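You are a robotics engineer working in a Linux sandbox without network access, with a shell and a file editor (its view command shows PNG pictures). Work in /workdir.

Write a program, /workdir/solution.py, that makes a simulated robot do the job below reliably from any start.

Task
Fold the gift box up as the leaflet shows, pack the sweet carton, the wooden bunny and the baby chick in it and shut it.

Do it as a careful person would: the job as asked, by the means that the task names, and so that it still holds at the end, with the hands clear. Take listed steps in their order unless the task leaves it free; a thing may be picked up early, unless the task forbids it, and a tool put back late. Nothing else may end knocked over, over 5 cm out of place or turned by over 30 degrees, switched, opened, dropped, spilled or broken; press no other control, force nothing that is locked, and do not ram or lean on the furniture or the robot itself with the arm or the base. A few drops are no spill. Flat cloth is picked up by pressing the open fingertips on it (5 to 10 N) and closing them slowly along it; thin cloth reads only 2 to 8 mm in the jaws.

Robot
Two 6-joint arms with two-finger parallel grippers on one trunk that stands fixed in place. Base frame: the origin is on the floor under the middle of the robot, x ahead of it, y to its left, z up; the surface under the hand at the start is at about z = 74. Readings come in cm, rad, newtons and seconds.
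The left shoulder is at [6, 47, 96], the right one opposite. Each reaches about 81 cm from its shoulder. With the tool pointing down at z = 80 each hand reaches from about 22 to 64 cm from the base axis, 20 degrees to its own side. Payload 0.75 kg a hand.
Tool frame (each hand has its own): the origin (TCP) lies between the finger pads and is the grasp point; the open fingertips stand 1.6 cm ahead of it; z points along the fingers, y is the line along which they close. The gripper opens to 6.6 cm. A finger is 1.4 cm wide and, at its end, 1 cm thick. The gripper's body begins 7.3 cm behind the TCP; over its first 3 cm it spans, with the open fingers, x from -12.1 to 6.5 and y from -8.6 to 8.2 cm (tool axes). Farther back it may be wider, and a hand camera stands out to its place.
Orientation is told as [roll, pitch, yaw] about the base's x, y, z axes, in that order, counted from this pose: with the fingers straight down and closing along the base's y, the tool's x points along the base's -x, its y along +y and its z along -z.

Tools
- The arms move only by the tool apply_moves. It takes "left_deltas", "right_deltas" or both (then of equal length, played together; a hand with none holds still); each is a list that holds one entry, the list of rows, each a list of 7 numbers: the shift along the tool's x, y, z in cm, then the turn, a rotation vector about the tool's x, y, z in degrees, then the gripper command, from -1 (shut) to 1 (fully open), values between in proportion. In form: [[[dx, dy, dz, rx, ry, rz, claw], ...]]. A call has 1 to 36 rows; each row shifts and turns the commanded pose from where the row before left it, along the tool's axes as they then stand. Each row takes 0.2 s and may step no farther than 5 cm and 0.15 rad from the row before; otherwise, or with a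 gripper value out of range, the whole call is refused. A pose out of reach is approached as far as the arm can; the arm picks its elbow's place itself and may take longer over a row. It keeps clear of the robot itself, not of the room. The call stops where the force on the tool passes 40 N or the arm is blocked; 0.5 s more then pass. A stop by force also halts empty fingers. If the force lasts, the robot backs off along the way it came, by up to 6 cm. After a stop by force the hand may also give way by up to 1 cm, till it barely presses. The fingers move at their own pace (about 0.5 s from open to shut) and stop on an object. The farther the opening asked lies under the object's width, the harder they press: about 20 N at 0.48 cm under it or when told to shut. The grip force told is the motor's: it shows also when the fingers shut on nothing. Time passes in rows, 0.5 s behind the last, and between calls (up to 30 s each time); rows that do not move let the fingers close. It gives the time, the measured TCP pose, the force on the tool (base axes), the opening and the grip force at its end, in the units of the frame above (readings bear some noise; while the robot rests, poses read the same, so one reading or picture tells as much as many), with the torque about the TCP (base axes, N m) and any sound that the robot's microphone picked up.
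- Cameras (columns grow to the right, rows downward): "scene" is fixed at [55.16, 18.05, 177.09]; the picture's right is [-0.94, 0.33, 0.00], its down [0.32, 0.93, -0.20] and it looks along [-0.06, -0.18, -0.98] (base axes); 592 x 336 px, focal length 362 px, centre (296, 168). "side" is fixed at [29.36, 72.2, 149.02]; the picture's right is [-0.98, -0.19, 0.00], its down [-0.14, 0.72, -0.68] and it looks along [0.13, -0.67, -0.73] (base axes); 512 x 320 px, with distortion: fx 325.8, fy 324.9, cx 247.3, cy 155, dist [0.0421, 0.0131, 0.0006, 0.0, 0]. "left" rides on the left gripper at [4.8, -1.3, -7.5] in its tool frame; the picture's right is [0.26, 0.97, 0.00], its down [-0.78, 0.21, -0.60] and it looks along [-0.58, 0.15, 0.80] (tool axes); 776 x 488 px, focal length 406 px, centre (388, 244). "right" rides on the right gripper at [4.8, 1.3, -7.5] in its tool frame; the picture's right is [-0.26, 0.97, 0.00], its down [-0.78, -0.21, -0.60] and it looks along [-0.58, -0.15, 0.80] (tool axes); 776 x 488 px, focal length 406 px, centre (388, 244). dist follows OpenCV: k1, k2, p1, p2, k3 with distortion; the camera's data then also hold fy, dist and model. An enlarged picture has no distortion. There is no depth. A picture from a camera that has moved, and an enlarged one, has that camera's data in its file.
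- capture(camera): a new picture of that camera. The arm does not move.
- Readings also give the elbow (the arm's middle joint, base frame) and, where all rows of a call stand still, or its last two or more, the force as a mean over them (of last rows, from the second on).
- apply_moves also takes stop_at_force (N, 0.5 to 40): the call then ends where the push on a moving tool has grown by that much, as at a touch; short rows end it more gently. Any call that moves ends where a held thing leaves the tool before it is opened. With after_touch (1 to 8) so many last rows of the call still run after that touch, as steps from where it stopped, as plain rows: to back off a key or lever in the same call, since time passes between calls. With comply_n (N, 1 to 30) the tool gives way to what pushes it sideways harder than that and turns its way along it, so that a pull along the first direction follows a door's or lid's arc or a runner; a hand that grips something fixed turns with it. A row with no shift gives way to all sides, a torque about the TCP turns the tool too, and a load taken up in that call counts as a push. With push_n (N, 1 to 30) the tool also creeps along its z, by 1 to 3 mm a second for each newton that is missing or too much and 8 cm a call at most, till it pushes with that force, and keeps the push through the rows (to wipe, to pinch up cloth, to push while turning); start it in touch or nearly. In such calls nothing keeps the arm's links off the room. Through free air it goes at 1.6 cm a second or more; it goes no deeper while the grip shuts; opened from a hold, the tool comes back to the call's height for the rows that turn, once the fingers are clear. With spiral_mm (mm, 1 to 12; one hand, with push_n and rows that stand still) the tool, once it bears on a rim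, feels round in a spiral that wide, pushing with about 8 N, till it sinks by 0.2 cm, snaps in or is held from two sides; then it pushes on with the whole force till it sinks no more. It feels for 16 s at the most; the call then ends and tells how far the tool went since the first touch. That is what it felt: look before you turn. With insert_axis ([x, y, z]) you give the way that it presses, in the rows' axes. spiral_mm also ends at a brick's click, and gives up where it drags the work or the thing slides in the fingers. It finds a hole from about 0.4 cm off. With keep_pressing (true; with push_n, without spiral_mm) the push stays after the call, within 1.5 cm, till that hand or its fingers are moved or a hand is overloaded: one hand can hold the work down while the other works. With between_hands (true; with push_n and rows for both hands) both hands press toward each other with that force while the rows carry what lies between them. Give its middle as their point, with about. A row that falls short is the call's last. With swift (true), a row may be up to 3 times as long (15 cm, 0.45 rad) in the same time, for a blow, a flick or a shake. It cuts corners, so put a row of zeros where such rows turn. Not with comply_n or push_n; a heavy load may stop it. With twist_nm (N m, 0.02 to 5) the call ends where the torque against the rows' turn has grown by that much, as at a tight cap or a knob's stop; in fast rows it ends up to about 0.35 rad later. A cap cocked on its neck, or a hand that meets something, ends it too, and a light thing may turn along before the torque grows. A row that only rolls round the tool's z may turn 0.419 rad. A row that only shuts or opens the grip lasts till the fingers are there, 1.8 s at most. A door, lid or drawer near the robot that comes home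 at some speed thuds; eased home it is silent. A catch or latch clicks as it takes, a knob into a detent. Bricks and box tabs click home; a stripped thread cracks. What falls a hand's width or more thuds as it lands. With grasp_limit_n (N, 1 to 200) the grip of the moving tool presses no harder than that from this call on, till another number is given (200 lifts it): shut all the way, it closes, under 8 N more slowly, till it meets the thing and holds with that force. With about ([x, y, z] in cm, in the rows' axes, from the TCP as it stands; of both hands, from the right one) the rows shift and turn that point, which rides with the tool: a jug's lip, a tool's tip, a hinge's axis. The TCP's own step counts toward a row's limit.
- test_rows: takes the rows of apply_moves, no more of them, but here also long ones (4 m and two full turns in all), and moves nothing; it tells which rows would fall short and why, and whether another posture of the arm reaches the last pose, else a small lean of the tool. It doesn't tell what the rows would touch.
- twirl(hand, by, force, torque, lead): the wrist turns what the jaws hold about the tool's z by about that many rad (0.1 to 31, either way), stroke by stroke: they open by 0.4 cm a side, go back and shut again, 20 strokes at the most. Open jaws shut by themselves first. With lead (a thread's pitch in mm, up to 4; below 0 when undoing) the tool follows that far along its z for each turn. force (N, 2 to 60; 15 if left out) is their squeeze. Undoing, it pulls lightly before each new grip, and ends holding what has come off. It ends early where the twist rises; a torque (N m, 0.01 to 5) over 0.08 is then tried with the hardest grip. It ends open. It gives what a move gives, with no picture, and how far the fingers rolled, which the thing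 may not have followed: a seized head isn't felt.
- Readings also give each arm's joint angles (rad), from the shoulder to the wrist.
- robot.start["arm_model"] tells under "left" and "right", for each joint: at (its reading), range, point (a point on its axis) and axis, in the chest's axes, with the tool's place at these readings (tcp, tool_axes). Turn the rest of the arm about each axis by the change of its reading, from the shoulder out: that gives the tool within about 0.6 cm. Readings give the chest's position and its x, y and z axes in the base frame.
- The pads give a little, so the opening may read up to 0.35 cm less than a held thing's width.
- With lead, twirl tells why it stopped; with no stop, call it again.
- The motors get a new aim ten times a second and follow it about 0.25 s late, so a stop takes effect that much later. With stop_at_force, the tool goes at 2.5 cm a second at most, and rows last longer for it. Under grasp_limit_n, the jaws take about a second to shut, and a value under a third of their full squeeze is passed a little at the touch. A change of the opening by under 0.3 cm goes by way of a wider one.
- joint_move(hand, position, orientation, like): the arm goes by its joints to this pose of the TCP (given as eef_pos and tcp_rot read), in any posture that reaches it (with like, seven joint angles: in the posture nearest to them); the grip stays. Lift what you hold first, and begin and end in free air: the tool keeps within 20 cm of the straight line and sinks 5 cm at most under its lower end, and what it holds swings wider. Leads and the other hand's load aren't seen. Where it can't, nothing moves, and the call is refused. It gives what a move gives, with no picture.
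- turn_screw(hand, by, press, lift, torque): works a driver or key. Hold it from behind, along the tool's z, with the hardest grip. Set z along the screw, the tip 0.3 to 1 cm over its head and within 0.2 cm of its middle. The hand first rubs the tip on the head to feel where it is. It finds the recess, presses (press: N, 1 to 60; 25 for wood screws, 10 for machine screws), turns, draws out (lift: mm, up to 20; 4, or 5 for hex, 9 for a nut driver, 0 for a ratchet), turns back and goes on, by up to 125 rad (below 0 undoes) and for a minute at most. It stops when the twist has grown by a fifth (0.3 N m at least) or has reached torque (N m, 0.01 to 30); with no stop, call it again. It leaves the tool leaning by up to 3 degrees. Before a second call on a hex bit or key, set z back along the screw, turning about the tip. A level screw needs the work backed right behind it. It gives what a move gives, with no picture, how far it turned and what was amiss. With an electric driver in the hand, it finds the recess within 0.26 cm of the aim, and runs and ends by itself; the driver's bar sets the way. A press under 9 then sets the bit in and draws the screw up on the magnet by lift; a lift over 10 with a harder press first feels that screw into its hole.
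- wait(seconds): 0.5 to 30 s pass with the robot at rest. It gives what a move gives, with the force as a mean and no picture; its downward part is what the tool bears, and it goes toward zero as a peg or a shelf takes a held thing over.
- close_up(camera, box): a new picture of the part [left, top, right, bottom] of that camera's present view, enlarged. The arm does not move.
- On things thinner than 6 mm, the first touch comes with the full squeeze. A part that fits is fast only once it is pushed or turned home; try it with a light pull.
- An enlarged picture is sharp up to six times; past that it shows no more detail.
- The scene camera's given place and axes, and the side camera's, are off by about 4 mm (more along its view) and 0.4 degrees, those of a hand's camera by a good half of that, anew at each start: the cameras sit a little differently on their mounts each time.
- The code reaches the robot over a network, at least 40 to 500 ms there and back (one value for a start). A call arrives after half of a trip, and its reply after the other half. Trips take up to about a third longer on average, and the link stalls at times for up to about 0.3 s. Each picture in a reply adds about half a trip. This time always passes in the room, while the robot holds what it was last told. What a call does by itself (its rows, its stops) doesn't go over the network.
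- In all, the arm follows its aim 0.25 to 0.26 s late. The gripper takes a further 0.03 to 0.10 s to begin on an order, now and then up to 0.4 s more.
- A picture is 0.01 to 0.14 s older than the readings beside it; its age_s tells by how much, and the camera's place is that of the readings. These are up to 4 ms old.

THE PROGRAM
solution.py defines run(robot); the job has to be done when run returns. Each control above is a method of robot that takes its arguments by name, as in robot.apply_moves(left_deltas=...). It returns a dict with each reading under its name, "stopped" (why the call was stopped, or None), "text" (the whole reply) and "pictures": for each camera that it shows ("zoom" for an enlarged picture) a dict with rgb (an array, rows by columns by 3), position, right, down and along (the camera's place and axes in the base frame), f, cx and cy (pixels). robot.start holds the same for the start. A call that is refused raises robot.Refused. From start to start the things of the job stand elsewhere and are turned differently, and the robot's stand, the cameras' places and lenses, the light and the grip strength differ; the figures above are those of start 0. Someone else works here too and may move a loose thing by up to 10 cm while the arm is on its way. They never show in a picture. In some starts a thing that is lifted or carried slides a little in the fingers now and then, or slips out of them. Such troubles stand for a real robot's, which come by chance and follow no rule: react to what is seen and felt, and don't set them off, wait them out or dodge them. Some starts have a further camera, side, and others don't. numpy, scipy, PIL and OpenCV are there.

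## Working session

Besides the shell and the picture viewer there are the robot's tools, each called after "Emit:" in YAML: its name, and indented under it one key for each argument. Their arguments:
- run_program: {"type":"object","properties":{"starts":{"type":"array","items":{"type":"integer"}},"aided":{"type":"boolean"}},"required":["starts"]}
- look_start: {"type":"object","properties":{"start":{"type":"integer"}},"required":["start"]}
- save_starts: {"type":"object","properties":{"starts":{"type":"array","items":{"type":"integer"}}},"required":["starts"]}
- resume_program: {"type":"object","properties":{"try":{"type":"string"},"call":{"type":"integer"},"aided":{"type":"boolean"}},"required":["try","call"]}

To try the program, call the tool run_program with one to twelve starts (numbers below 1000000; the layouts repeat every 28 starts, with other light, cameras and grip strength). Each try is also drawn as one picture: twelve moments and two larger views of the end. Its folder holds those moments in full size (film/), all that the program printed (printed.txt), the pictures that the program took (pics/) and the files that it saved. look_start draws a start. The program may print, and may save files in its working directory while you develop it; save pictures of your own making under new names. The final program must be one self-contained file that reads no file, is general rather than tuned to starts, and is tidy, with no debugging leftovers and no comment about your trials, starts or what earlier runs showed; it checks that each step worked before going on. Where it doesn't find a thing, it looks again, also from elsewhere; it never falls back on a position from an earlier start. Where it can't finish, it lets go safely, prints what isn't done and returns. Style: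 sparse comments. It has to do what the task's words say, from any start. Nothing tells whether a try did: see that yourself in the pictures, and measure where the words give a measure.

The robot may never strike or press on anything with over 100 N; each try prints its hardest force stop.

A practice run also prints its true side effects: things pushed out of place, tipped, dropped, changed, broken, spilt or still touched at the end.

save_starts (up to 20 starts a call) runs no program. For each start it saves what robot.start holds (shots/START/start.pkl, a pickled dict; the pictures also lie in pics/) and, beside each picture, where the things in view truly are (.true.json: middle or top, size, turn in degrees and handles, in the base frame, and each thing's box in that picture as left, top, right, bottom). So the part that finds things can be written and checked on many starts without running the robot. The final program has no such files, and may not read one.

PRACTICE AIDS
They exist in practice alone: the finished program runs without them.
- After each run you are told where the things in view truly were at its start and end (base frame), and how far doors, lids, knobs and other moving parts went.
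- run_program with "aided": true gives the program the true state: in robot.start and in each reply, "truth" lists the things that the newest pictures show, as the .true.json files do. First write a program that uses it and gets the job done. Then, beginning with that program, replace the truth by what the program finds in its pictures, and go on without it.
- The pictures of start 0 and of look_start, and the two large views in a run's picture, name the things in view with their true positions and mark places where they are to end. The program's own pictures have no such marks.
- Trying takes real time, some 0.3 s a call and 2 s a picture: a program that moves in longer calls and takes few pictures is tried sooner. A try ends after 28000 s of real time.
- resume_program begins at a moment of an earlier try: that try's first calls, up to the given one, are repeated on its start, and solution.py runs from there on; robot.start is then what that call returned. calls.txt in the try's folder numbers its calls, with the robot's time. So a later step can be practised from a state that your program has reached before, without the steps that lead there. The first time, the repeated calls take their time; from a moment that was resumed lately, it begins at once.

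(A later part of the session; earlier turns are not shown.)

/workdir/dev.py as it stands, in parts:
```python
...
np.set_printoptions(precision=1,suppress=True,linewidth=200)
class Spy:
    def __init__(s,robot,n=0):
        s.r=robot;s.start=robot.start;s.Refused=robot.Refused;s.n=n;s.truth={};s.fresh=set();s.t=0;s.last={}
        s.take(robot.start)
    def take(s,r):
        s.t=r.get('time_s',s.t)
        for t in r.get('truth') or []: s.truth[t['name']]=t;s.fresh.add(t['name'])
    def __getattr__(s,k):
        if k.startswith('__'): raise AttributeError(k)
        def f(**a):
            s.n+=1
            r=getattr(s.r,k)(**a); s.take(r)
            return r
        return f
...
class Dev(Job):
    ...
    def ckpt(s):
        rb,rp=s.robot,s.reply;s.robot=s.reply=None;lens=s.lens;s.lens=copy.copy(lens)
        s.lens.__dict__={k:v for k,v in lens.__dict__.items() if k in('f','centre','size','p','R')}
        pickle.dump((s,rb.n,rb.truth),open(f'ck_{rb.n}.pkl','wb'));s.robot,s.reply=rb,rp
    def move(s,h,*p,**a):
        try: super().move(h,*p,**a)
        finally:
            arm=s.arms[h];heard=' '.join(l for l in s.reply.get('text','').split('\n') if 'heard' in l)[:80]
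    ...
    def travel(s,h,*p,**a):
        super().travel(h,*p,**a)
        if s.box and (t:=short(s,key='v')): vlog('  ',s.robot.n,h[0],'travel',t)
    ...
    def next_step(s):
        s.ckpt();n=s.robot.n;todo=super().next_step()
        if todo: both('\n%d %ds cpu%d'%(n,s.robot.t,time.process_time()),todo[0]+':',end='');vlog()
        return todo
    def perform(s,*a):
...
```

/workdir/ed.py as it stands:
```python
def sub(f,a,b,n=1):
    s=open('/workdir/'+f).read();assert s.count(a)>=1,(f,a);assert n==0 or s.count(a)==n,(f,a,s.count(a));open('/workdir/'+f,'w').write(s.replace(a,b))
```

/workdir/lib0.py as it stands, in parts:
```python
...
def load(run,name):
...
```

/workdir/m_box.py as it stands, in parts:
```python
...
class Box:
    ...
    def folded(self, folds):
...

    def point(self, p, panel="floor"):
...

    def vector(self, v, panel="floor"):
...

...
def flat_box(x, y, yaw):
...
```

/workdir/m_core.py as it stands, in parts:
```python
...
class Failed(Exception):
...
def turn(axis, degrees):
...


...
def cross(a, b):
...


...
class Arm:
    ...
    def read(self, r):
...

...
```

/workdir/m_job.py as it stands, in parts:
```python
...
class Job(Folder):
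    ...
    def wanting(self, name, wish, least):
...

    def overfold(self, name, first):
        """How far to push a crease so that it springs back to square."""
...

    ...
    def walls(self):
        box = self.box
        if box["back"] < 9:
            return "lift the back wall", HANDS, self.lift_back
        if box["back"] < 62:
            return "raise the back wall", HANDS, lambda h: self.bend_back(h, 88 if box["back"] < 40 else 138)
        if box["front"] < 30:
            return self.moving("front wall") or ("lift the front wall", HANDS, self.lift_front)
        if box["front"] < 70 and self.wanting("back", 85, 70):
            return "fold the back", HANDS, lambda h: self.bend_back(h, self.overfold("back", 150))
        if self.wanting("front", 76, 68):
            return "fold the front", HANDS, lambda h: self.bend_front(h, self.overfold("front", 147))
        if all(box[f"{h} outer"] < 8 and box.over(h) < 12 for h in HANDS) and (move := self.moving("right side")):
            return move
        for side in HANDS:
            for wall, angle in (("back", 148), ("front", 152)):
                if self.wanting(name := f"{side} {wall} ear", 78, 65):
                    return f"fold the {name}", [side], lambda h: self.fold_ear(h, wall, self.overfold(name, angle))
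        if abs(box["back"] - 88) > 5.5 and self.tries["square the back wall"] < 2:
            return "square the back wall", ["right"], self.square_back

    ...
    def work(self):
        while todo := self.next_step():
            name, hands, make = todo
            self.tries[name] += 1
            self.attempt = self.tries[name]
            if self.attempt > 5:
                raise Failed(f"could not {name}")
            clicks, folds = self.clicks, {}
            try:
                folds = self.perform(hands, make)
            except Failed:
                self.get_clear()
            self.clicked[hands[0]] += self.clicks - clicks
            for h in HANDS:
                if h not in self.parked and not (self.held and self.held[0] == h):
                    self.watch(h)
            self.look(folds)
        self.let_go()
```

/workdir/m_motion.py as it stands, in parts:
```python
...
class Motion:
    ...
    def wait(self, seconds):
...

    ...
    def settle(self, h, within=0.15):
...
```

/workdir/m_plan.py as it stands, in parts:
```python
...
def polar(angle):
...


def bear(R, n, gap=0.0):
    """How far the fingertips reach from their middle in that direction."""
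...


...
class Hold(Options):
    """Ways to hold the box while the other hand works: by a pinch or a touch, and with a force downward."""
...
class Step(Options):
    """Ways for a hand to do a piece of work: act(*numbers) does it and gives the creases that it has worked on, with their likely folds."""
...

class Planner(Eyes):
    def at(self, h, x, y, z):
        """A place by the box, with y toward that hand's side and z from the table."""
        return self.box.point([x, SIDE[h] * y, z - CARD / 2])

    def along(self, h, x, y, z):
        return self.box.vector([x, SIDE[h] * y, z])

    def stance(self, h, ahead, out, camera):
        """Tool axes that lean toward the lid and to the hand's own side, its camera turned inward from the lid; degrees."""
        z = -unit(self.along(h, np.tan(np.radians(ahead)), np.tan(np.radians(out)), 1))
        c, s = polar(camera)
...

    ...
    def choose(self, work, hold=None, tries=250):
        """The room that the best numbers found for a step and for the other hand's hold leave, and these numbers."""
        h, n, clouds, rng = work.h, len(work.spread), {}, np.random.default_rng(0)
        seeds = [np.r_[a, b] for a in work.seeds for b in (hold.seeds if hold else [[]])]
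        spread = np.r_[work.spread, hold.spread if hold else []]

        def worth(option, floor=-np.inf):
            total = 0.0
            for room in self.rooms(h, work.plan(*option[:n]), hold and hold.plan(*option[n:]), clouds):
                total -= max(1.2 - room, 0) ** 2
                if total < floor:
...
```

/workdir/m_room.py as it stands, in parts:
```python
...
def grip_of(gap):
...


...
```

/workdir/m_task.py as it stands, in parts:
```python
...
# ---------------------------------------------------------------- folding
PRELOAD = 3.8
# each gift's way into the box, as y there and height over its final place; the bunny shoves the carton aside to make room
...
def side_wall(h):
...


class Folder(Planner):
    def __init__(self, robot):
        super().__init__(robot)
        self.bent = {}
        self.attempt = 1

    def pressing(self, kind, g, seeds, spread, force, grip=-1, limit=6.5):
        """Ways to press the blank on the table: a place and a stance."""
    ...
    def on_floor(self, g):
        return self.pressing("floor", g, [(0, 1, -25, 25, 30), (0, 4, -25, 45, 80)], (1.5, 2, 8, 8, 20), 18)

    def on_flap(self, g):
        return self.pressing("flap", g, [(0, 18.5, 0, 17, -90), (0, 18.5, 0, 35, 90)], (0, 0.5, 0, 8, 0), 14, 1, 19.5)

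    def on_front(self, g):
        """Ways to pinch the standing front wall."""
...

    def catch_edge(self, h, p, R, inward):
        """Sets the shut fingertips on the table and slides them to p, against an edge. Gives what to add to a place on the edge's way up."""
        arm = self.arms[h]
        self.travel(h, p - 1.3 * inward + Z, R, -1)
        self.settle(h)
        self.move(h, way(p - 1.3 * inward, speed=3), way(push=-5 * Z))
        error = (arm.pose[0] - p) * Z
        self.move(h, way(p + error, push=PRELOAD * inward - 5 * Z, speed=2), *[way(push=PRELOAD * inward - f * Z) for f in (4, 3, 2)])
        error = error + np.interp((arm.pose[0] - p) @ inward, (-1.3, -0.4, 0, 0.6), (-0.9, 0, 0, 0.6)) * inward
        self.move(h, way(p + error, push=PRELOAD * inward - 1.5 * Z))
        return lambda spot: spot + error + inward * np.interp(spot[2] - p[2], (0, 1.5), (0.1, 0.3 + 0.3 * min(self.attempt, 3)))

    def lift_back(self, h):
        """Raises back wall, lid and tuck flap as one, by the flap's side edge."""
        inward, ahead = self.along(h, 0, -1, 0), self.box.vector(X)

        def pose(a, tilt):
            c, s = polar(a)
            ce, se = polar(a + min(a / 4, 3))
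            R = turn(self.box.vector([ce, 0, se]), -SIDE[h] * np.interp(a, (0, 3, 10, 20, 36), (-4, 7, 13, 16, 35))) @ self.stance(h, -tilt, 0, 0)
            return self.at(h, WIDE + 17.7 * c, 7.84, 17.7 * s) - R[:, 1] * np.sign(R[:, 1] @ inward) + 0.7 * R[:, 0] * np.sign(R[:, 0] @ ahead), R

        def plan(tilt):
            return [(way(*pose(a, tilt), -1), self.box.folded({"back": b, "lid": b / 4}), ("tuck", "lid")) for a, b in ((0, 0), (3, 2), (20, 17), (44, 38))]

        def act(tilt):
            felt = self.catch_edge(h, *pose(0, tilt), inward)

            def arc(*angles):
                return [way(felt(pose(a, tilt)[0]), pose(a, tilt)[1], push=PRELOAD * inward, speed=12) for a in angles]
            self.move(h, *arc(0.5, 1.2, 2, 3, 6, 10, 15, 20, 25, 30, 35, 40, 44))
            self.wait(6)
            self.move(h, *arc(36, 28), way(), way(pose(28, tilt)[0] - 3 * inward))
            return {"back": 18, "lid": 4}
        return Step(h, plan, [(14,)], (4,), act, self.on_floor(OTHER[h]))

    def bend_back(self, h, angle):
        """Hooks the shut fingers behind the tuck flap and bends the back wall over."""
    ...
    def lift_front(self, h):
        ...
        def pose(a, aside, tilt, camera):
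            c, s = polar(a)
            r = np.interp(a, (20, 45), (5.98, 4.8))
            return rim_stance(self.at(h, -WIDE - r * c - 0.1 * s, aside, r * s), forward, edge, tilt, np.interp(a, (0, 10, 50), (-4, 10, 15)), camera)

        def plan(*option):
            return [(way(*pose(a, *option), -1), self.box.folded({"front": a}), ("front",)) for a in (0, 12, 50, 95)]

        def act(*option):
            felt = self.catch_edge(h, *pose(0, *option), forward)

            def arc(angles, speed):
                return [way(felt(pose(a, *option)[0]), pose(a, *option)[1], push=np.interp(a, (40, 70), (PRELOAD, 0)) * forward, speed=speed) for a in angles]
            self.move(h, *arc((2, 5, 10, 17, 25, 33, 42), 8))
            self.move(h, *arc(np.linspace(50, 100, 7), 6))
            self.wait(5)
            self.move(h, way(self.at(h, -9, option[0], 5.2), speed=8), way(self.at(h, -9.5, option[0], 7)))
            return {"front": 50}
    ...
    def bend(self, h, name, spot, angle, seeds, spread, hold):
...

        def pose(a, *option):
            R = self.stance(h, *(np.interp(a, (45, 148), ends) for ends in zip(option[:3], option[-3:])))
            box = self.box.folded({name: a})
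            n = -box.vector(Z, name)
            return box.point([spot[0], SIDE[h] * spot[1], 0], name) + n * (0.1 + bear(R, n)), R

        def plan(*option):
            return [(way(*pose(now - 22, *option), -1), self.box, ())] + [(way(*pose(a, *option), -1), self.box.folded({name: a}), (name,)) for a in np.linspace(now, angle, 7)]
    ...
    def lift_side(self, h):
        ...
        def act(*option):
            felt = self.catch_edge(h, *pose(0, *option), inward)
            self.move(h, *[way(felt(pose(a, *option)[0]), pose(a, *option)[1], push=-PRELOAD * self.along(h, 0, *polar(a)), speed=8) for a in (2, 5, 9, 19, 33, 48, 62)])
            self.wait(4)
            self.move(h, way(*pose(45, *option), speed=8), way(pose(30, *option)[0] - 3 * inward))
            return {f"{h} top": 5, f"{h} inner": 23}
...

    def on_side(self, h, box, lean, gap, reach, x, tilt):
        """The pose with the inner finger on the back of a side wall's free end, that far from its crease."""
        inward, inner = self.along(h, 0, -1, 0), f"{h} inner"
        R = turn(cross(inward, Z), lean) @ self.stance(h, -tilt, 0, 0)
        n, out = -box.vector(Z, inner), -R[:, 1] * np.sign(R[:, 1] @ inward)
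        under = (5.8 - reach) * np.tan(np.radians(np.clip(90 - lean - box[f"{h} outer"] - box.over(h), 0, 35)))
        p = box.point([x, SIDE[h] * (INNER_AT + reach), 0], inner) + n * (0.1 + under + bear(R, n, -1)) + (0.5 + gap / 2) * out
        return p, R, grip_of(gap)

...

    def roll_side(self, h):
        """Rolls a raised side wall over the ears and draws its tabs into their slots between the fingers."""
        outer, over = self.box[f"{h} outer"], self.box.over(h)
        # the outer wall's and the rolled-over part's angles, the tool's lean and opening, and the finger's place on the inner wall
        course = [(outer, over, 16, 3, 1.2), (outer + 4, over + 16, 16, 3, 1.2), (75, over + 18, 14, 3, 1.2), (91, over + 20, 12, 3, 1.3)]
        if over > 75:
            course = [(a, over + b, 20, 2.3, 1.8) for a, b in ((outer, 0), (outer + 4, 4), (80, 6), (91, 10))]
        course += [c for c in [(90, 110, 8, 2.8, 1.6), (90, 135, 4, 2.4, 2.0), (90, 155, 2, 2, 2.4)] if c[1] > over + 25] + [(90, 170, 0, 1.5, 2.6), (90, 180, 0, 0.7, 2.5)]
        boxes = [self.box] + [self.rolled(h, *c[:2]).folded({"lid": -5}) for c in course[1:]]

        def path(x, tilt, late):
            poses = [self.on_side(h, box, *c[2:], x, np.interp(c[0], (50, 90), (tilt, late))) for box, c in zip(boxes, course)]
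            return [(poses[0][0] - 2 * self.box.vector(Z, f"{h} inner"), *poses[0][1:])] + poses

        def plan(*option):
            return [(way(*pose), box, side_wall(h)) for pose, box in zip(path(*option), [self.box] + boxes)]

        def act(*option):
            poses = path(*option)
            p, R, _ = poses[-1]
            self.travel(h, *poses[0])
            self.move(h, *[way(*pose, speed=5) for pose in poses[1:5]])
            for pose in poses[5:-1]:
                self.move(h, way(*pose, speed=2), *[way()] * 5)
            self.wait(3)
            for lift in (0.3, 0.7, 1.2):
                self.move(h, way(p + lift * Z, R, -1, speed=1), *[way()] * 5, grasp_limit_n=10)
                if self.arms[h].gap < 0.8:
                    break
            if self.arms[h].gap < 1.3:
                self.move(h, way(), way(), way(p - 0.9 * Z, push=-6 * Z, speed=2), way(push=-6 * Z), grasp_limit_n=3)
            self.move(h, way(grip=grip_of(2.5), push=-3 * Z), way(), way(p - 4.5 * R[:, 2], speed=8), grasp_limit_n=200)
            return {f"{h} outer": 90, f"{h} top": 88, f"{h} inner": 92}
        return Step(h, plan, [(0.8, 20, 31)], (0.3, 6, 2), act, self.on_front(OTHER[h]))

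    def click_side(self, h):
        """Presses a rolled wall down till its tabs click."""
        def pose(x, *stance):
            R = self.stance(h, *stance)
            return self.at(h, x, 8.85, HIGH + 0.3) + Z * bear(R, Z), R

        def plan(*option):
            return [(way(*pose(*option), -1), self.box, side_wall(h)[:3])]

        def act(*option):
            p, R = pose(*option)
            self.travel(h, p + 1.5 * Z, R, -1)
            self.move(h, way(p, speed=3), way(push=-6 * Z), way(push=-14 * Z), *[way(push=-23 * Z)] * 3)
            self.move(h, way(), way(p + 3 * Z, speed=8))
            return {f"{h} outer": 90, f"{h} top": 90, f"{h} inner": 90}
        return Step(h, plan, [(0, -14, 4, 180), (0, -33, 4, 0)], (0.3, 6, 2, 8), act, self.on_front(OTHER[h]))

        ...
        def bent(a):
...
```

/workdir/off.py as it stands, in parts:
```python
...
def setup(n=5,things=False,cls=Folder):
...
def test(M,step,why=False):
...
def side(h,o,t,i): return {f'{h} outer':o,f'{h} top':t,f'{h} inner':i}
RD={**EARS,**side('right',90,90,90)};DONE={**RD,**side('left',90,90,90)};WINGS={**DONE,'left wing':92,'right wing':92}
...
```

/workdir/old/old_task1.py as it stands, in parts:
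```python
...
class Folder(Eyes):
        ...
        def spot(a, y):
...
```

```bash
cd /workdir && cat ex1.py; cat runs/064_start2/trials.txt | head -30; ls runs/064_start2
```

```text
from dev import *
def exp(M,N=16):
    rng=np.random.default_rng(int(M.box.state[0]*1000)%9973)
    h='left';arm=M.arms[h]
    step=M.lift_back(h);room,opt,grasp=M.choose(step,step.hold)
    M.watch(h);M.take_hold('right',step.hold,grasp)
    for i in range(N):
        M.around(M.box.point([20,0,0]),12);M.box=true_box(M).folded({'back':0,'lid':0,'tuck':0})
        M.around(M.box.point([24,0,0]),4)
        y0=M.box.state[2]
        P=rng.choice([2.5,3.5,4.5]);l0=rng.choice([-1,-4,-8]);yaw=rng.choice([0,12,25]);tail=rng.choice([0,1.5,3]);rows=rng.choice([2,4,8]);l1=rng.choice([4,12,20])
        tilt=opt[0]+rng.choice([-6,0,10]) if opt[0]<25 else opt[0]
        inward, ahead = M.along(h, 0, -1, 0), M.box.vector(X)
        def pose(z):
            R = turn(ahead, -np.interp(z, (0, 1), (l0, l1))) @ M.stance(h, -tilt, 0, -yaw)
            return M.at(h, WIDE + 17.7, 7.84, z) - R[:, 1] * np.sign(R[:, 1] @ inward) + 0.7 * R[:, 0] * np.sign(R[:, 0] @ ahead), R
        p,R=pose(0)
        try:
            M.travel(h, p - 1.3 * inward + Z, R, -1);M.settle(h)
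            M.move(h, way(p - 1.3 * inward, speed=3), way(push=-5 * Z))
            error = (arm.pose[0] - p) * Z
            M.move(h, way(p + error, push=P * inward - 5 * Z, speed=2), *[way(push=P * inward - f * Z) for f in (4, 3, 2)])
            d=(arm.pose[0]-p)@inward
            error = error + np.interp(d, (-1.3, -0.4, 0, 0.6), (-0.9, 0, 0, 0.6)) * inward
            M.move(h, way(p + error, push=P * inward - tail * Z))
            d2=(arm.pose[0]-p)@inward;z2=arm.pose[0][2]-p[2]
            zs=list((np.arange(1,rows+1)/rows)**1.3)+[1.8]
            M.move(h,*[way(pose(z)[0]+error,pose(z)[1],push=P*inward,speed=12) for z in zs])
            T=M.robot.truth;up=T['gift box tuck flap']['centre'][2]-74.1
            d3=(arm.pose[0]-pose(1.8)[0])@inward
            M.move(h,way(pose(1.8)[0]-1.5*inward,speed=12))
            M.around(M.box.point([0,0,0]),4)
            log('T',int(up>.8),'P',P,'l0',l0,'yaw',yaw,'tail',tail,'rows',rows,'l1',l1,'tilt %.0f up %.1f ez %.2f d %.2f d2 %.2f z2 %.2f d3 %.2f dyaw %.1f'%(tilt,up,error[2],d,d2,z2,d3,true_box(M).state[2]-y0),f='trials.txt')
        except Failed as e:
            log('F',e,f='trials.txt');M.back_out(h)
    M.let_go()
T 1 P 3.5 l0 -4 yaw 0 tail 0.0 rows 2 l1 4 tilt 34 up 1.8 ez -0.11 d 0.18 d2 0.27 z2 -0.07 d3 0.53 dyaw -1.0
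T 0 P 2.5 l0 -8 yaw 12 tail 1.5 rows 2 l1 20 tilt 34 up 0.0 ez -0.06 d -0.02 d2 0.07 z2 -0.05 d3 0.60 dyaw 0.0
T 0 P 4.5 l0 -1 yaw 12 tail 1.5 rows 4 l1 12 tilt 34 up 0.0 ez 0.10 d 0.61 d2 0.71 z2 0.11 d3 2.71 dyaw -1.0
T 1 P 4.5 l0 -4 yaw 0 tail 1.5 rows 8 l1 12 tilt 34 up 1.7 ez -0.13 d 0.07 d2 0.08 z2 -0.11 d3 0.39 dyaw -1.0
T 1 P 3.5 l0 -8 yaw 12 tail 1.5 rows 4 l1 20 tilt 34 up 1.7 ez -0.06 d -0.12 d2 -0.11 z2 -0.05 d3 0.07 dyaw 0.0
T 1 P 4.5 l0 -4 yaw 0 tail 1.5 rows 4 l1 4 tilt 34 up 1.8 ez -0.12 d -0.02 d2 0.02 z2 -0.12 d3 0.40 dyaw -1.0
T 0 P 2.5 l0 -4 yaw 25 tail 1.5 rows 4 l1 4 tilt 34 up 0.0 ez 0.29 d -0.00 d2 0.66 z2 0.33 d3 1.11 dyaw 0.0
T 0 P 2.5 l0 -4 yaw 12 tail 3.0 rows 2 l1 12 tilt 34 up 0.0 ez 0.02 d -0.79 d2 0.10 z2 0.06 d3 0.81 dyaw 0.0
T 0 P 2.5 l0 -4 yaw 12 tail 0.0 rows 4 l1 4 tilt 34 up 0.0 ez 0.01 d -0.85 d2 0.66 z2 0.16 d3 0.73 dyaw 0.0
T 0 P 4.5 l0 -4 yaw 25 tail 0.0 rows 4 l1 12 tilt 34 up 0.0 ez 0.29 d 1.04 d2 2.09 z2 0.54 d3 2.64 dyaw -1.0
T 1 P 3.5 l0 -1 yaw 0 tail 3.0 rows 8 l1 12 tilt 34 up 1.7 ez -0.08 d -0.17 d2 -0.15 z2 -0.06 d3 0.01 dyaw 0.0
T 0 P 4.5 l0 -8 yaw 25 tail 1.5 rows 4 l1 4 tilt 34 up 0.0 ez 0.17 d 0.48 d2 0.78 z2 0.28 d3 2.68 dyaw 0.0
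T 0 P 4.5 l0 -8 yaw 25 tail 1.5 rows 4 l1 12 tilt 34 up 0.0 ez 0.17 d 0.67 d2 0.74 z2 0.18 d3 2.83 dyaw -1.0
T 1 P 3.5 l0 -4 yaw 0 tail 1.5 rows 4 l1 20 tilt 34 up 1.8 ez -0.12 d -0.12 d2 -0.10 z2 -0.10 d3 0.24 dyaw 0.0
T 0 P 4.5 l0 -4 yaw 12 tail 3.0 rows 2 l1 12 tilt 34 up 0.0 ez 0.03 d 0.22 d2 0.22 z2 0.02 d3 2.41 dyaw -1.0
T 1 P 2.5 l0 -4 yaw 0 tail 0.0 rows 4 l1 12 tilt 34 up 1.6 ez -0.12 d -0.21 d2 -0.14 z2 -0.09 d3 -0.02 dyaw 0.0
calls.txt
ck_222.pkl
film
film.png
log.txt
look_0046.pkl
pics
printed.txt
solution.py
trials.txt
verbose.txt
```

```bash
cd /workdir && for s in 21 0 5; do echo == $s; awk '/lift the back wall/{f=1} /raise the back/{f=0} f' runs/066_start$s/verbose.txt | cut -c1-100 | grep -v '^$' | grep -v -- '^ ->' | head -22; done; grep "yaw 0" runs/064_start{0,21,10}/trials.txt | cut -c10-
```

```text
== 21
41 86s cpu27 lift the back wall:
   chose left 0.9 [17.] [  1.6   4.  -27.5  42.5  94. ]
   42 l travel box(33.9 17.5 -11) carton(22.9 -34.0 1.4 -112 t0) bunny(15.2 -31.2 1.2 158 t0) chick(
   47 r 1.4 -4.1 0.78 e -0.1 -0.1 -0.3 f 2 3 15 g0.0  
   chose left 1.4 [17.] []
   56 l 23.7 10.2 0.34 e -0.0 0.1 0.1 f -6 3 11 g0.0  
   57 l 23.8 8.1 0.37 e 0.1 -0.7 0.0 f 1 2 1 g0.0 box(34.0 17.5 -13) 
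   58 l 23.8 8.1 0.42 e 0.0 -0.1 0.1 f -2 6 0 g0.0  
   59 l 19.0 5.7 12.62 e -0.2 -1.5 0.4 f 5 -1 -1 g0.0 box(34.1 17.4 -16) 
   61 l 22.0 11.7 8.29 e 0.1 0.0 0.1 f 5 -2 -1 g0.0  
66 139s cpu28 lift the back wall:
   chose left 0.9 [15.] []
   71 l 23.9 10.1 0.30 e 0.1 -0.0 0.0 f -3 2 8 g0.0  
   72 l 23.9 8.2 0.31 e 0.1 -0.6 0.0 f 3 2 1 g0.0 box(34.2 17.4 -18) 
   73 l 23.8 8.2 0.32 e 0.1 -0.0 0.0 f -2 4 1 g0.0  
   74 l 18.7 5.3 12.38 e -0.4 -1.7 0.2 f 4 -1 -1 g0.0 box(34.3 17.3 -20) 
   76 l 21.9 11.9 8.01 e 0.1 0.3 -0.1 f 6 -2 -1 g0.0  
81 171s cpu28 lift the back wall:
   chose left 1.0 [19.6] []
   87 l 23.8 10.2 0.36 e 0.1 0.1 0.1 f -0 1 5 g0.0  
   88 l 23.6 8.6 0.31 e -0.1 -0.2 -0.0 f -4 7 4 g0.0  
   89 l 23.7 8.4 0.34 e -0.1 -0.2 -0.0 f -2 4 2 g0.0  
== 0
41 85s cpu28 lift the back wall:
   chose left 0.6 [14.8] [ -2.6   6.7 -24.7  40.6  92.6]
   47 r -2.7 -6.5 0.68 e -0.1 -0.0 -0.3 f -2 -8 20 g0.0  
   chose left 1.2 [14.8] []
   55 l 23.8 10.1 0.13 e 0.1 -0.0 -0.1 f -4 1 6 g0.0  
   56 l 23.7 8.3 0.18 e -0.0 -0.5 0.1 f -1 2 1 g0.0  
   57 l 23.8 7.9 0.19 e 0.1 -0.4 0.1 f -0 3 1 g0.0 box(37.2 21.0 -8) 
   58 l 18.7 5.7 12.23 e -0.5 -1.7 0.2 f 5 -1 -1 g0.0 box(37.5 20.8 -11) 
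   60 l 21.8 11.8 8.15 e -0.1 0.1 0.0 f 6 -1 -2 g0.0  
65 134s cpu29 lift the back wall:
   chose left 0.8 [16.3] []
   71 l 23.5 10.2 0.15 e -0.2 0.1 -0.1 f -4 1 7 g0.0  
   72 l 23.9 8.2 0.27 e 0.1 -0.6 0.1 f 2 2 2 g0.0  
   73 l 23.8 7.9 0.21 e 0.1 -0.3 0.1 f -3 5 2 g0.0 box(37.7 20.6 -13) 
   74 l 18.9 5.2 12.41 e -0.2 -1.7 0.4 f 6 -2 -1 g0.0 box(38.0 20.4 -15) 
   76 l 21.9 11.9 7.97 e 0.1 0.2 -0.2 f 4 -1 -2 g0.0  
81 165s cpu30 lift the back wall:
   chose left 0.9 [22.] []
   86 l 23.6 10.2 0.21 e -0.1 0.1 -0.1 f -4 1 11 g0.0  
   87 l 24.0 8.2 0.27 e 0.3 -0.6 0.1 f 1 4 1 g0.0 box(38.1 20.3 -17) 
   88 l 23.9 7.8 0.27 e 0.2 -0.5 0.1 f -2 4 2 g0.0  
   89 l 18.9 4.9 12.36 e -0.2 -1.8 0.3 f 5 -2 -1 g0.0 box(38.4 20.0 -20) 
== 5
41 84s cpu25 lift the back wall:
   chose left 0.9 [19.8] [  1.6   1.6 -25.   25.   40.5]
   47 r 1.5 -1.5 0.53 e -0.1 0.0 -0.1 f 1 -0 18 g0.0  
   chose left 0.9 [19.8] []
   57 l 23.5 10.3 0.29 e -0.2 0.1 -0.0 f -4 2 8 g0.0  
   58 l 23.6 8.6 0.26 e -0.1 -0.2 -0.0 f 0 5 2 g0.0  
   59 l 23.7 8.5 0.28 e -0.0 -0.1 -0.0 f -4 8 1 g0.0  
   60 l 18.5 6.4 12.52 e -0.7 -1.2 0.4 f 4 -2 -2 g0.0 box(35.2 7.9 1) 
   62 l 21.9 11.7 8.28 e 0.1 0.0 0.1 f 4 -1 -1 g0.0  
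67 133s cpu26 lift the back wall:
   chose left 0.9 [22.] []
   73 l 23.7 10.1 0.31 e -0.0 -0.0 -0.0 f -2 3 7 g0.0  
   74 l 23.6 8.7 0.30 e -0.1 -0.1 -0.0 f -6 8 3 g0.0  
   75 l 23.6 8.7 0.29 e -0.1 -0.0 -0.0 f -6 9 2 g0.0  
   76 l 19.3 7.7 12.24 e 0.2 0.1 0.1 f 5 3 -2 g0.0 Ba37 Li11 box(35.3 7.9 -1) 
   78 l 22.0 11.8 8.36 e 0.2 0.1 0.2 f 5 -2 -2 g0.0 Ba12 Li-1 
start0/trials.txt:T 1 P 3.5 l0 -8 yaw 0 tail 3.0 rows 2 l1 20 tilt 7 up 2.2 ez -0.14 d -0.24 d2 -0.24 z2 -0.17 d3 0.36 dyaw -1.0
start0/trials.txt:T 1 P 3.5 l0 -8 yaw 0 tail 0.0 rows 2 l1 12 tilt 23 up 2.2 ez -0.14 d 0.07 d2 0.34 z2 -0.01 d3 0.57 dyaw -1.0
start0/trials.txt:T 1 P 3.5 l0 -4 yaw 0 tail 1.5 rows 4 l1 12 tilt 23 up 1.8 ez -0.15 d 0.01 d2 0.14 z2 -0.11 d3 0.41 dyaw -1.0
start0/trials.txt:T 1 P 2.5 l0 -1 yaw 0 tail 1.5 rows 2 l1 12 tilt 23 up 1.7 ez -0.13 d -0.94 d2 -0.14 z2 -0.10 d3 -0.03 dyaw 0.0
start21/trials.txt:T 0 P 2.5 l0 -8 yaw 0 tail 1.5 rows 4 l1 20 tilt 27 up 0.0 ez 0.04 d -0.10 d2 0.06 z2 0.02 d3 0.60 dyaw -1.0
start21/trials.txt:T 0 P 2.5 l0 -1 yaw 12 tail 3.0 rows 4 l1 12 tilt 27 up 0.0 ez 0.21 d -0.26 d2 -0.18 z2 0.21 d3 1.03 dyaw 0.0
start21/trials.txt:T 0 P 4.5 l0 -8 yaw 0 tail 1.5 rows 2 l1 20 tilt 17 up 0.0 ez 0.04 d 0.86 d2 0.91 z2 0.02 d3 2.29 dyaw -5.0
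start10/trials.txt:T 0 P 4.5 l0 -8 yaw 0 tail 3.0 rows 2 l1 20 tilt 8 up 0.0 ez 0.12 d -0.01 d2 0.01 z2 0.09 d3 0.41 dyaw 0.0
start10/trials.txt:T 0 P 4.5 l0 -4 yaw 25 tail 1.5 rows 8 l1 12 tilt 14 up 0.0 ez 0.16 d 0.03 d2 0.06 z2 0.17 d3 0.91 dyaw 0.0
start10/trials.txt:T 0 P 3.5 l0 -1 yaw 25 tail 0.0 rows 2 l1 4 tilt 24 up 0.0 ez 0.37 d 0.61 d2 1.26 z2 0.65 d3 1.35 dyaw 0.0
start10/trials.txt:T 0 P 3.5 l0 -1 yaw 12 tail 0.0 rows 8 l1 4 tilt 8 up 0.0 ez 0.14 d -0.03 d2 0.11 z2 0.18 d3 0.83 dyaw 0.0
start10/trials.txt:T 0 P 2.5 l0 -8 yaw 12 tail 0.0 rows 2 l1 12 tilt 14 up 0.0 ez 0.06 d -0.28 d2 0.05 z2 0.10 d3 0.49 dyaw 0.0
start10/trials.txt:T 0 P 2.5 l0 -4 yaw 12 tail 1.5 rows 2 l1 4 tilt 14 up 0.0 ez 0.12 d 0.12 d2 0.14 z2 0.12 d3 0.72 dyaw 0.0
start10/trials.txt:T 0 P 2.5 l0 -4 yaw 25 tail 1.5 rows 4 l1 12 tilt 24 up 0.0 ez 0.32 d 0.53 d2 0.65 z2 0.33 d3 1.09 dyaw 0.0
start10/trials.txt:T 0 P 2.5 l0 -8 yaw 12 tail 3.0 rows 2 l1 4 tilt 8 up 0.0 ez 0.08 d -0.31 d2 0.04 z2 0.10 d3 0.63 dyaw 0.0
start10/trials.txt:T 1 P 4.5 l0 -8 yaw 0 tail 3.0 rows 4 l1 12 tilt 14 up 1.5 ez 0.09 d 0.08 d2 0.12 z2 0.08 d3 0.32 dyaw 0.0
start10/trials.txt:T 0 P 2.5 l0 -1 yaw 0 tail 1.5 rows 4 l1 20 tilt 24 up 0.0 ez 0.09 d 0.26 d2 0.28 z2 0.12 d3 0.84 dyaw -1.0
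```

```bash
cd /workdir && cat off.py; sed -n 1,12p runs/066_start22/calls.txt | cut -c1-200; python3 -c "
import pickle
s=pickle.load(open('shots/0/start.pkl','rb'));print(s['arm_model']['right']['range'])"
```

```text
"""offline planning helpers"""
import sys,os,pickle,time;sys.path.insert(0,'/workdir')
os.environ['OMP_NUM_THREADS']=os.environ['OPENBLAS_NUM_THREADS']='1'
from m_task import *
from lib0 import truth
np.set_printoptions(precision=1,suppress=True,linewidth=200)
class R0:
    Refused=Exception
    def __init__(s,n): s.start=pickle.load(open(f'/workdir/shots/{n}/start.pkl','rb'))
def setup(n=5,things=False,cls=Folder):
    M=cls(R0(n));b=truth(n)['gift box'];M.box=flat_box(*b['centre'][:2],b['yaw']+90)
    if things: M.free,M.things=survey(M.lens)
    for h,a in M.arms.items():
        a.q=a.q_goal=a.posture(np.array([24,SIDE[h]*54,100.]),turn(Z,-SIDE[h]*20)@DOWN)[0]
    return M
def who(self,arm,p,R,grip,box,touched):
    e=arm.posture(p,R)[2];c=box_cloud(box,touched)
    cs={n:clearance(arm,p,R,grip,c[SPOT_PANEL==i],e) for i,n in enumerate(NAMES)}
    cs['env']=clearance(arm,p,R,grip,self.things[:0],e)-.002
    cs['things']=clearance(arm,p,R,grip,self.things,e)-.001
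    w=min(cs,key=cs.get);return '%.1f%s'%(cs[w],w.replace('left ','l').replace('right ','r').replace(' ','')) if cs[w]<.6 else ''
def es(arm,q,miss,*_):
    if miss>.02: return ' X%.1f'%miss
    lim=np.minimum(q-arm.limits[:,0],arm.limits[:,1]-q)
    return (' L%d'%lim.argmin() if lim.min()<.22 else '')+(' q2=%.2f'%q[2] if q[2]<.42 else '')+(' S%.2f'%q[4] if abs(q[4])<.25 else '')
def explain(self,h,stages,held):
    arm=self.arms[h];other=self.arms[OTHER[h]];o=[];rest=(*other.goal,other.grip);head=''
    if held:
        rest,borne=held[0][:3],held[1];head='H'+es(other,*other.posture(*rest[:2]))
    for pt,box,touched in filter(None,stages):
        if not pt: o.append('h:'+(who(self,other,*rest,box,borne) if held else ''));continue
        p,R,grip=pt[:3]
        q,miss,e=arm.posture(p,R)
        c=clearance(arm,p,R,grip,arm_cloud(other,*rest),e);w=who(self,arm,p,R,grip,box,touched)
        hw=who(self,other,*rest,box,borne) if held else ''
        o.append(w+es(arm,q,miss)+(' %.1farm'%c if c<.6 and c<clearance(arm,p,R,grip,self.things,e) else '')+(' H:'+hw if hw else ''))
    return head+' '+'|'.join(o)
def test(M,step,why=False):
    room,a,b=M.choose(step,step.hold)
    if why: print('  %.1f'%room,a,b,explain(M,step.h,step.plan(*a),step.hold and step.hold.plan(*b)))
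    return room
UP={'back':85,'lid':5};UP2={**UP,'front':88};EARS={**UP2,**{f'{h} {w} ear':88 for h in HANDS for w in('front','back')}}
def side(h,o,t,i): return {f'{h} outer':o,f'{h} top':t,f'{h} inner':i}
RD={**EARS,**side('right',90,90,90)};DONE={**RD,**side('left',90,90,90)};WINGS={**DONE,'left wing':92,'right wing':92}
MAIN={'lf':({'back':81,'lid':5},lambda M:M.lift_front('left')),'bb':({'back':81,'lid':5,'front':50},lambda M:M.bend_back('left',150)),
'bf':({**UP,'front':50},lambda M:M.bend_front('left',147)),'lbe':(UP2,lambda M:M.fold_ear('left','back',148)),
'lfe':({**UP2,'left back ear':88},lambda M:M.fold_ear('left','front',152)),
'rbe':({**UP2,'left back ear':88,'left front ear':88},lambda M:M.fold_ear('right','back',148)),
'rfe':({**EARS,'right front ear':0},lambda M:M.fold_ear('right','front',152)),'sq':({**EARS,'back':75},lambda M:M.square_back('right'))}
for h,B in(('right',EARS),('left',RD)):
    MAIN[h[0]+'li']=(B,lambda M,h=h:M.lift_side(h));MAIN[h[0]+'ra']=({**B,**side(h,0,5,23)},lambda M,h=h:M.raise_side(h))
    MAIN[h[0]+'ro']=({**B,**side(h,48,10,28)},lambda M,h=h:M.roll_side(h));MAIN[h[0]+'cl']=({**B,**side(h,90,80,100)},lambda M,h=h:M.click_side(h))
LID={'lw':(DONE,lambda M:M.fold_wing('left',155)),'rw':({**DONE,'left wing':92},lambda M:M.fold_wing('right',155)),
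'tu':(WINGS,lambda M:M.fold_tuck('right',95)),'sh':({**WINGS,'tuck':56},lambda M:M.shut_lid('right'))}
def row(M,place,steps,why=False):
    o=[]
    for k,(f,s) in steps.items():
        M.box=flat_box(*place).folded(f)
        if why: print(k,end='')
        o.append(test(M,s(M),why))
    print('%-14s'%(place,),' '.join('%4.1f'%v for v in o),flush=True)
def head(steps): print(' '*14,' '.join('%4s'%k for k in steps))
1 4.2 s apply_moves
2 7.2 s apply_moves
3 7.5 s close_up
4 8.1 s close_up
5 12.1 s apply_moves
6 12.3 s capture
7 16.4 s apply_moves
8 16.7 s capture
9 20.8 s apply_moves
10 21.0 s capture
11 25.1 s apply_moves
12 25.3 s capture
[[-3.05433, 3.05433], [-1.81514, 1.22173], [0.0, 0.0], [0.03491, 3.10669], [-3.05433, 3.05433], [-1.8326, 2.19911], [-3.05433, 3.05433]]
```

```bash
cd /workdir && cp m_task.py old/m_task_066.py && python3 - <<'E'
from ed import sub
s=open('m_task.py').read()
a=s.index('    def roll_side');b=s.index('    def click_side')
s=s[:a]+'''    def roll_side(self, h):
        """Pushes a raised side wall against the ears, creases its top flat, rolls it over and draws its tabs into their slots between the fingers."""
        inward = self.along(h, 0, -1, 0)
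        outer, top, inner = (self.box[name] for name in side_wall(h)[:3])
        # the wall's three folds, the tool's lean and opening, and the finger's place on the inner wall
        course = [(outer, top, inner, 16, 3, 0.7)] + [(a, top + 8, inner + 8, lean, 3, 0.6) for a, lean in ((outer + 4, 16), (max(75, outer), 12), (91, 6))]
        course += [(90, 90, 0, 0, 3, -0.25)]
        course += [(90, 88, max(a, inner - 25), 0, *rest) for a, *rest in ((20, 2.8, 0.9), (47, 2.4, 2.0), (67, 2, 2.4), (82, 1.5, 2.6), (92, 0.7, 2.5))]
        boxes = [self.box.folded(dict(zip(side_wall(h), c[:3]))) for c in course]

        def path(x, tilt, late, camera):
            poses = [self.on_side(h, box, *c[3:], x, np.interp(c[0], (50, 90), (tilt, late)), camera) for box, c in zip(boxes, course)]
            return [(poses[0][0] - 2 * self.box.vector(Z, f"{h} inner"), *poses[0][1:])] + poses

        def plan(*option):
            return [(way(*pose), box, side_wall(h)) for pose, box in zip(path(*option), [self.box] + boxes)]

        def act(*option):
            poses = path(*option)
            p, R, _ = poses[-1]
            self.travel(h, *poses[0])
            self.move(h, *[way(*pose, speed=5) for pose in poses[1:5]])
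            self.move(h, way(*poses[5], push=inward - 2 * Z, speed=2), way(push=2 * inward - 6 * Z), way(push=3 * inward - 10 * Z))
            self.wait(5)
            self.move(h, way(push=2 * inward - 4 * Z), way(push=inward - 2 * Z))
            for pose in poses[6:-1]:
                self.move(h, way(*pose, speed=2), way())
            for lift in (0.3, 0.7, 1.2):
                self.move(h, way(p + lift * Z, R, -1, speed=1), *[way()] * 5, grasp_limit_n=10)
                if self.arms[h].gap < 0.8:
                    break
            if self.arms[h].gap < 1.3:
                self.move(h, way(), way(), way(p - 0.9 * Z, push=-6 * Z, speed=2), way(push=-6 * Z), grasp_limit_n=3)
            self.move(h, way(grip=grip_of(2.5), push=-3 * Z), way(), way(p - 4.5 * R[:, 2], speed=8), grasp_limit_n=200)
            return {f"{h} outer": 90, f"{h} top": 88, f"{h} inner": 92}
        return Step(h, plan, [(0, 15, 22, 180), (0.8, 20, 31, 0)], (0.4, 6, 4, 0), act, self.on_front(OTHER[h]))

'''+s[b:]
open('m_task.py','w').write(s)
sub('m_task.py','def on_side(self, h, box, lean, gap, reach, x, tilt):','def on_side(self, h, box, lean, gap, reach, x, tilt, camera=0):')
sub('m_task.py','R = turn(cross(inward, Z), lean) @ self.stance(h, -tilt, 0, 0)\n        n, out','R = turn(cross(inward, Z), lean) @ self.stance(h, -tilt, 0, camera)\n        n, out')
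E
cat > t1.py <<'E'
from off import *
M=setup(5)
for h,B,places in(('right',EARS,[(42,10,-4),(42,7,-4),(36.5,13,-4),(38,8,5),(35,3,10)]),('left',RD,[(35,3,10),(38,7,10),(33,0,14)])):
  for place in places:
    for lid in(4,14):
      M.box=flat_box(*place).folded({**B,**side(h,45,2,42),'lid':lid,'back':88})
      for k in(0,1):
        st=M.roll_side(h);st.seeds=st.seeds[k:k+1]
        print(h[0],place,lid,end='');test(M,st,True)
E
python3 t1.py | cut -c1-230
```

```text
r (42, 10, -4) 4  1.0 [ -0.1  15.9  24.5 180. ] [  2.3  35.5 -90. ] H ||||||||||
r (42, 10, -4) 4  0.9 [ 0.9 15.2 38.3  0. ] [  1.7  36.4 -90. ] H ||||||||||
r (42, 10, -4) 14  0.9 [ -0.4  12.5  23.6 180. ] [ -0.2  48.7 -90. ] H ||||||||||
r (42, 10, -4) 14  0.2 [ 0.9 16.5 45.5  0. ] [ -0.2  49.1 -90. ] H |||||||0.3tuck||0.2front|0.2front
r (42, 7, -4) 4  1.2 [  0.  15.  22. 180.] [  2.8  35.  -90. ] H ||||||||||
r (42, 7, -4) 4  1.0 [ 1.  16.  38.5  0. ] [  1.8  36.1 -90. ] H ||||||||||
r (42, 7, -4) 14  0.9 [ -0.2  15.3  24.7 180. ] [ -0.3  49.2 -90. ] H ||||||||||
r (42, 7, -4) 14  0.2 [ 0.9 16.5 45.5  0. ] [ -0.2  49.1 -90. ] H |||||||0.3tuck||0.2front|0.2front
r (36.5, 13, -4) 4  0.9 [ -0.3  15.2  25.2 180. ] [  2.7  35.1 -90. ] H ||||||||||
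r (36.5, 13, -4) 4  0.8 [ 0.7 16.7 37.3  0. ] [  1.8  35.5 -90. ] H ||||||||||
r (36.5, 13, -4) 14  0.9 [ -0.4  12.2  23.7 180. ] [ -0.2  48.7 -90. ] H ||||||||||
r (36.5, 13, -4) 14  0.1 [ 0.9 14.8 45.   0. ] [ -0.2  49.1 -90. ] H |||||||0.1tuck||0.3front|0.2front
r (38, 8, 5) 4  1.2 [  0.  15.  22. 180.] [  2.8  35.  -90. ] H ||||||||||
r (38, 8, 5) 4  1.0 [ 1.  16.  38.5  0. ] [  1.8  36.1 -90. ] H ||||||||||
r (38, 8, 5) 14  0.9 [ -0.2  15.3  24.7 180. ] [ -0.3  49.2 -90. ] H ||||||||||
r (38, 8, 5) 14  0.2 [ 1.  15.7 45.9  0. ] [ -0.2  48.5 -90. ] H |||||||0.2tuck||0.3front|0.2front
r (35, 3, 10) 4  0.9 [  0.1  18.3  23.2 180. ] [  3.   28.4 -90. ] H ||||||||||
r (35, 3, 10) 4  1.0 [ 1.1 15.7 38.9  0. ] [  1.1  42.1 -90. ] H ||||||||||
r (35, 3, 10) 14  0.9 [  0.1  15.5  27.4 180. ] [ -0.3  49.8 -90. ] H ||||||||||
r (35, 3, 10) 14  0.1 [ 0.9 16.4 44.7  0. ] [ -0.4  49.9 -90. ] H |||||||0.1tuck|0.6tuck|0.3front|0.2front
l (35, 3, 10) 4  1.0 [ -0.1   8.5  19.1 180. ] [  1.4  39.3 -90. ] H ||||||||||
l (35, 3, 10) 4  0.5 [ 0.7 26.2 37.3  0. ] [  1.6  36.8 -90. ] H |0.5linner|||||||||
l (35, 3, 10) 14  0.6 [  0.2   7.5  25.1 180. ] [ -0.2  49.6 -90. ] H ||||||||||0.6env
l (35, 3, 10) 14  0.0 [ 0.3 25.5 42.4  0. ] [ -0.3  49.8 -90. ] H |||||||0.0tuck|0.5tuck|0.1front|0.1front
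l (38, 7, 10) 4  1.1 [ -0.1   9.   22.2 180. ] [  1.4  37.  -90. ] H ||||||||||
l (38, 7, 10) 4  0.9 [ 0.9  8.3 38.7  0. ] [  2.   34.8 -90. ] H ||||||||||
l (38, 7, 10) 14  0.9 [ -0.1   8.8  25.7 180. ] [ -0.3  49.3 -90. ] H ||||||||||
l (38, 7, 10) 14  0.1 [ 0.4 30.3 43.4  0. ] [ -0.5  50.2 -90. ] H |0.5linner||||||0.2tuck|0.5front|0.1front|0.1front
l (33, 0, 14) 4  1.0 [ -0.5  14.7  17.3 180. ] [  2.5  33.  -90. ] H ||||||||||
l (33, 0, 14) 4  1.0 [ 0.9 17.4 38.2  0. ] [  1.7  35.8 -90. ] H ||||||||||
l (33, 0, 14) 14  0.8 [ -1.2  14.5  16.5 180. ] [ -0.5  50.1 -90. ] H ||||||||||
l (33, 0, 14) 14  -0.0 [ 0.3 17.5 42.1  0. ] [ -1.7  48.9 -90. ] H |||||||-0.0tuck 0.2arm|0.4tuck 0.3arm|0.2front 0.1arm|0.1front 0.2arm
```

```bash
cd /workdir && python3 - <<'E'
from ed import sub
F='m_task.py'
sub(F,'''        return self.pressing("floor", g, [(0, 1, -25, 25, 30), (0, 4, -25, 45, 80)], (1.5, 2, 8, 8, 20), 18)
''','''        """Ways to press the floor with both open fingertips, so that the blank can't turn."""
        def plan(x, y, heading, lean):
            R = turn(Z, -SIDE[g] * heading) @ self.stance(g, -lean, 0, 0)
            return way(self.at(g, x, min(y, 6.5), CARD) + Z * bear(R, Z), R, 1, -20 * Z), ("floor", "front", *side_wall(g)[:3])
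        return Hold("floor", plan, [(-1, 2, 55, 35), (-1, 5, 70, 47), (0, 2, 20, 30)], (1.5, 2, 12, 8), 20)
''')
a=open(F).read();i=a.index('    def catch_edge');j=a.index('    def lift_back')
open(F,'w').write(a[:i]+'''    def catch_edge(self, h, p, R, inward):
        """Sets the shut fingertips on the table and slides them to p, against an edge. Gives how far from p it was felt, and the force on it."""
        arm, preload = self.arms[h], PRELOADS[(self.attempt - 1) % len(PRELOADS)]
        self.travel(h, p - 1.1 * inward + Z, R, -1)
        self.settle(h)
        self.move(h, way(p - 1.1 * inward, speed=3), way(push=-4 * Z))
        level = p + (arm.pose[0] - p) * Z
        self.move(h, way(level, push=preload * inward - 4 * Z, speed=2), *[way(push=preload * inward - f * Z) for f in (3, 2.5)])
        for down in (1.5, 0.5, -0.5):  # rubber that sticks on the table slides once it presses less
            if (arm.pose[0] - p) @ inward > -0.45:
                break
            self.move(h, way(push=preload * inward - down * Z))
        error = level - p + np.interp((arm.pose[0] - p) @ inward, (-1.1, -0.4, 0, 0.6), (-0.7, 0, 0, 0.6)) * inward
        self.move(h, way(p + error, push=preload * inward - 1.5 * Z))
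        return error, preload

'''+a[j:])
sub(F,'PRELOAD = 3.8','PRELOADS = (3.6, 4.3, 3.0)')
sub(F,'''            felt = self.catch_edge(h, *pose(0, tilt), inward)

            def arc(*angles):
                return [way(felt(pose(a, tilt)[0]), pose(a, tilt)[1], push=PRELOAD * inward, speed=12) for a in angles]''','''            error, preload = self.catch_edge(h, *pose(0, tilt), inward)

            def arc(*angles):
                return [way(pose(a, tilt)[0] + error, pose(a, tilt)[1], push=preload * inward, speed=12) for a in angles]''')
sub(F,'np.interp(a, (0, 3, 10, 20, 36), (-4, 7, 13, 16, 35))','np.interp(a, (0, 2, 10, 20, 36), (-4, 9, 14, 16, 35))')
sub(F,'r = np.interp(a, (20, 45), (5.98, 4.8))','r = np.interp(a, (30, 62), (5.98, 4.8))')
sub(F,'np.interp(a, (0, 10, 50), (-4, 10, 15))','np.interp(a, (0, 6, 17), (-4, 10, 16))')
sub(F,'for a in (0, 12, 50, 95)]','for a in (0, 6, 17, 50, 95)]')
sub(F,'''            felt = self.catch_edge(h, *pose(0, *option), forward)

            def arc(angles, speed):
                return [way(felt(pose(a, *option)[0]), pose(a, *option)[1], push=np.interp(a, (40, 70), (PRELOAD, 0)) * forward, speed=speed) for a in angles]
            self.move(h, *arc((2, 5, 10, 17, 25, 33, 42), 8))
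            self.move(h, *arc(np.linspace(50, 100, 7), 6))
''','''            def arc(*angles):
                error, preload = self.catch_edge(h, *pose(0, *option), forward)
                self.move(h, *[way(pose(a, *option)[0] + error, pose(a, *option)[1], push=np.interp(a, (45, 72), (preload, 0)) * forward, speed=8) for a in angles])
            # a first short lift leaves the edge off the table, where the fingers get a safe hold of it
            arc(2, 4, 6, 11, 17, 24)
            self.wait(2)
            self.move(h, way(), way(pose(17, *option)[0] - 1.2 * forward))
            arc(2, 4, 6, 11, 17, 25, *np.linspace(33, 100, 11))
''')
sub(F,'''            felt = self.catch_edge(h, *pose(0, *option), inward)
            self.move(h, *[way(felt(pose(a, *option)[0]), pose(a, *option)[1], push=-PRELOAD * self.along(h, 0, *polar(a)), speed=8) for a in (2, 5, 9, 19, 33, 48, 62)])''',
'''            error, preload = self.catch_edge(h, *pose(0, *option), inward)
            self.move(h, *[way(pose(a, *option)[0] + error + np.interp(a, (0, 14), (0, 0.4)) * inward, pose(a, *option)[1], push=-preload * self.along(h, 0, *polar(a)), speed=8)
                           for a in (2, 5, 9, 19, 33, 48, 62)])''')
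sub(F,'''        def pose(a, *option):
            R = self.stance(h, *(np.interp(a, (45, 148), ends) for ends in zip(option[:3], option[-3:])))
            box = self.box.folded({name: a})
            n = -box.vector(Z, name)
            return box.point([spot[0], SIDE[h] * spot[1], 0], name) + n * (0.1 + bear(R, n)), R
''','''        def pose(a, *option):
            R = self.stance(h, *(np.interp(a, (45, 148), ends) for ends in zip(option[:3], option[-3:])))
            box = self.box.folded({name: a})
            n = -box.vector(Z, name)
            overhang = 1.2 * np.clip(R[:, 2] @ n, 0, 0.6)  # the panel's free edge then rides on the finger's flank
            return box.point([spot[0], SIDE[h] * spot[1], 0], name) + n * (0.1 + overhang + bear(R, n)), R
''')
sub(F,'(0, 0.5, 0, 8, 0), 14, 1, 19.5)','(0, 0.5, 0, 8, 0), 18, 1, 19.5)')
sub(F,'[(0, 15, 22, 180), (0.8, 20, 31, 0)], (0.4, 6, 4, 0)','[(0, 15, 22, 180), (0.8, 16, 38, 0)], (0.4, 6, 3, 0)')
F='m_job.py'
sub(F,'''        if box["front"] < 70 and self.wanting("back", 85, 70):
            return "fold the back", HANDS, lambda h: self.bend_back(h, self.overfold("back", 150))''','''        if "front" not in self.bent and self.bent.get("back", 0) < 150:
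            return "fold the back", HANDS, lambda h: self.bend_back(h, 152)''')
sub(F,'self.attempt > 5','self.attempt > 7')
sub('m_plan.py','np.random.default_rng(0)','np.random.default_rng(self.attempt)')
sub('m_plan.py','''class Planner(Eyes):
''','''class Planner(Eyes):
    attempt = 1

''')
sub('m_task.py','''        self.bent = {}
        self.attempt = 1
''','''        self.bent = {}
''')
sub('dev.py','''        s.ckpt();n=s.robot.n;todo''','''        if time.time()-T0>LIMIT[0]*60: raise Failed('real time is up')
        s.ckpt();n=s.robot.n;todo''')
sub('dev.py','class Spy:','T0=time.time();LIMIT=[70]\nclass Spy:')
sub('dev.py',"'\\n%d %ds cpu%d'%(n,s.robot.t,time.process_time())","'\\n%d %ds cpu%d %dm'%(n,s.robot.t,time.process_time(),(time.time()-T0)/60)")
E
(time python3 fake.py 0 2 5 15) 2>&1 | cut -c1-200 & (python3 fake.py 19 21 22 18) 2>&1 | cut -c1-200 > v/f2.txt; wait; cat v/f2.txt
```

```text
0 [36.9 21.  -6. ]
   raise the back wall l-0.3[  L1|-0.3lwing L1|||||] l-0.3[H  L1|-0.3lwing L1|||||] r-5.7 l-0.3[ |-0.3lwing|||||] 
   done sim 1054 cpu 44
2 [ 28.3   2.4 -25. ]
   done sim 1023 cpu 47
5 [34.9  8.1  3. ]
   done sim 1023 cpu 34
15 [30.1 15.3 16. ]
   lift the front wall l-0.2[H L1 |0.4env|-0.2env||] r-0.4[H |0.4env|-0.4env||] l-0.1[ |0.4env|-0.1env||] 
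   pack the carton r-1.1[  L1||-0.5tuck|-1.0lid|-1.1lid L1] l-0.1[ 0.3lid L1||||0.6rtop] 
   done sim 1054 cpu 50

real	3m2.228s
user	2m55.282s
sys	0m3.703s
19 [33.7 10.3 22. ]
   done sim 1038 cpu 32
21 [ 33.1  17.9 -10. ]
   roll the right side in r-0.2[ |||||| L1| L1 -0.2arm| L1 -0.1arm| L1 0.1arm| L1 0.2arm] r-0.2[H |||||| L1| L1| L1| L1| L1] r-0.2[ ||||||| L1| L1| L1| L1] 
   done sim 1128 cpu 63
22 [38.1 10.8  7. ]
   done sim 1039 cpu 33
18 [ 25.2   8.6 -27. ]
   done sim 1035 cpu 58
```

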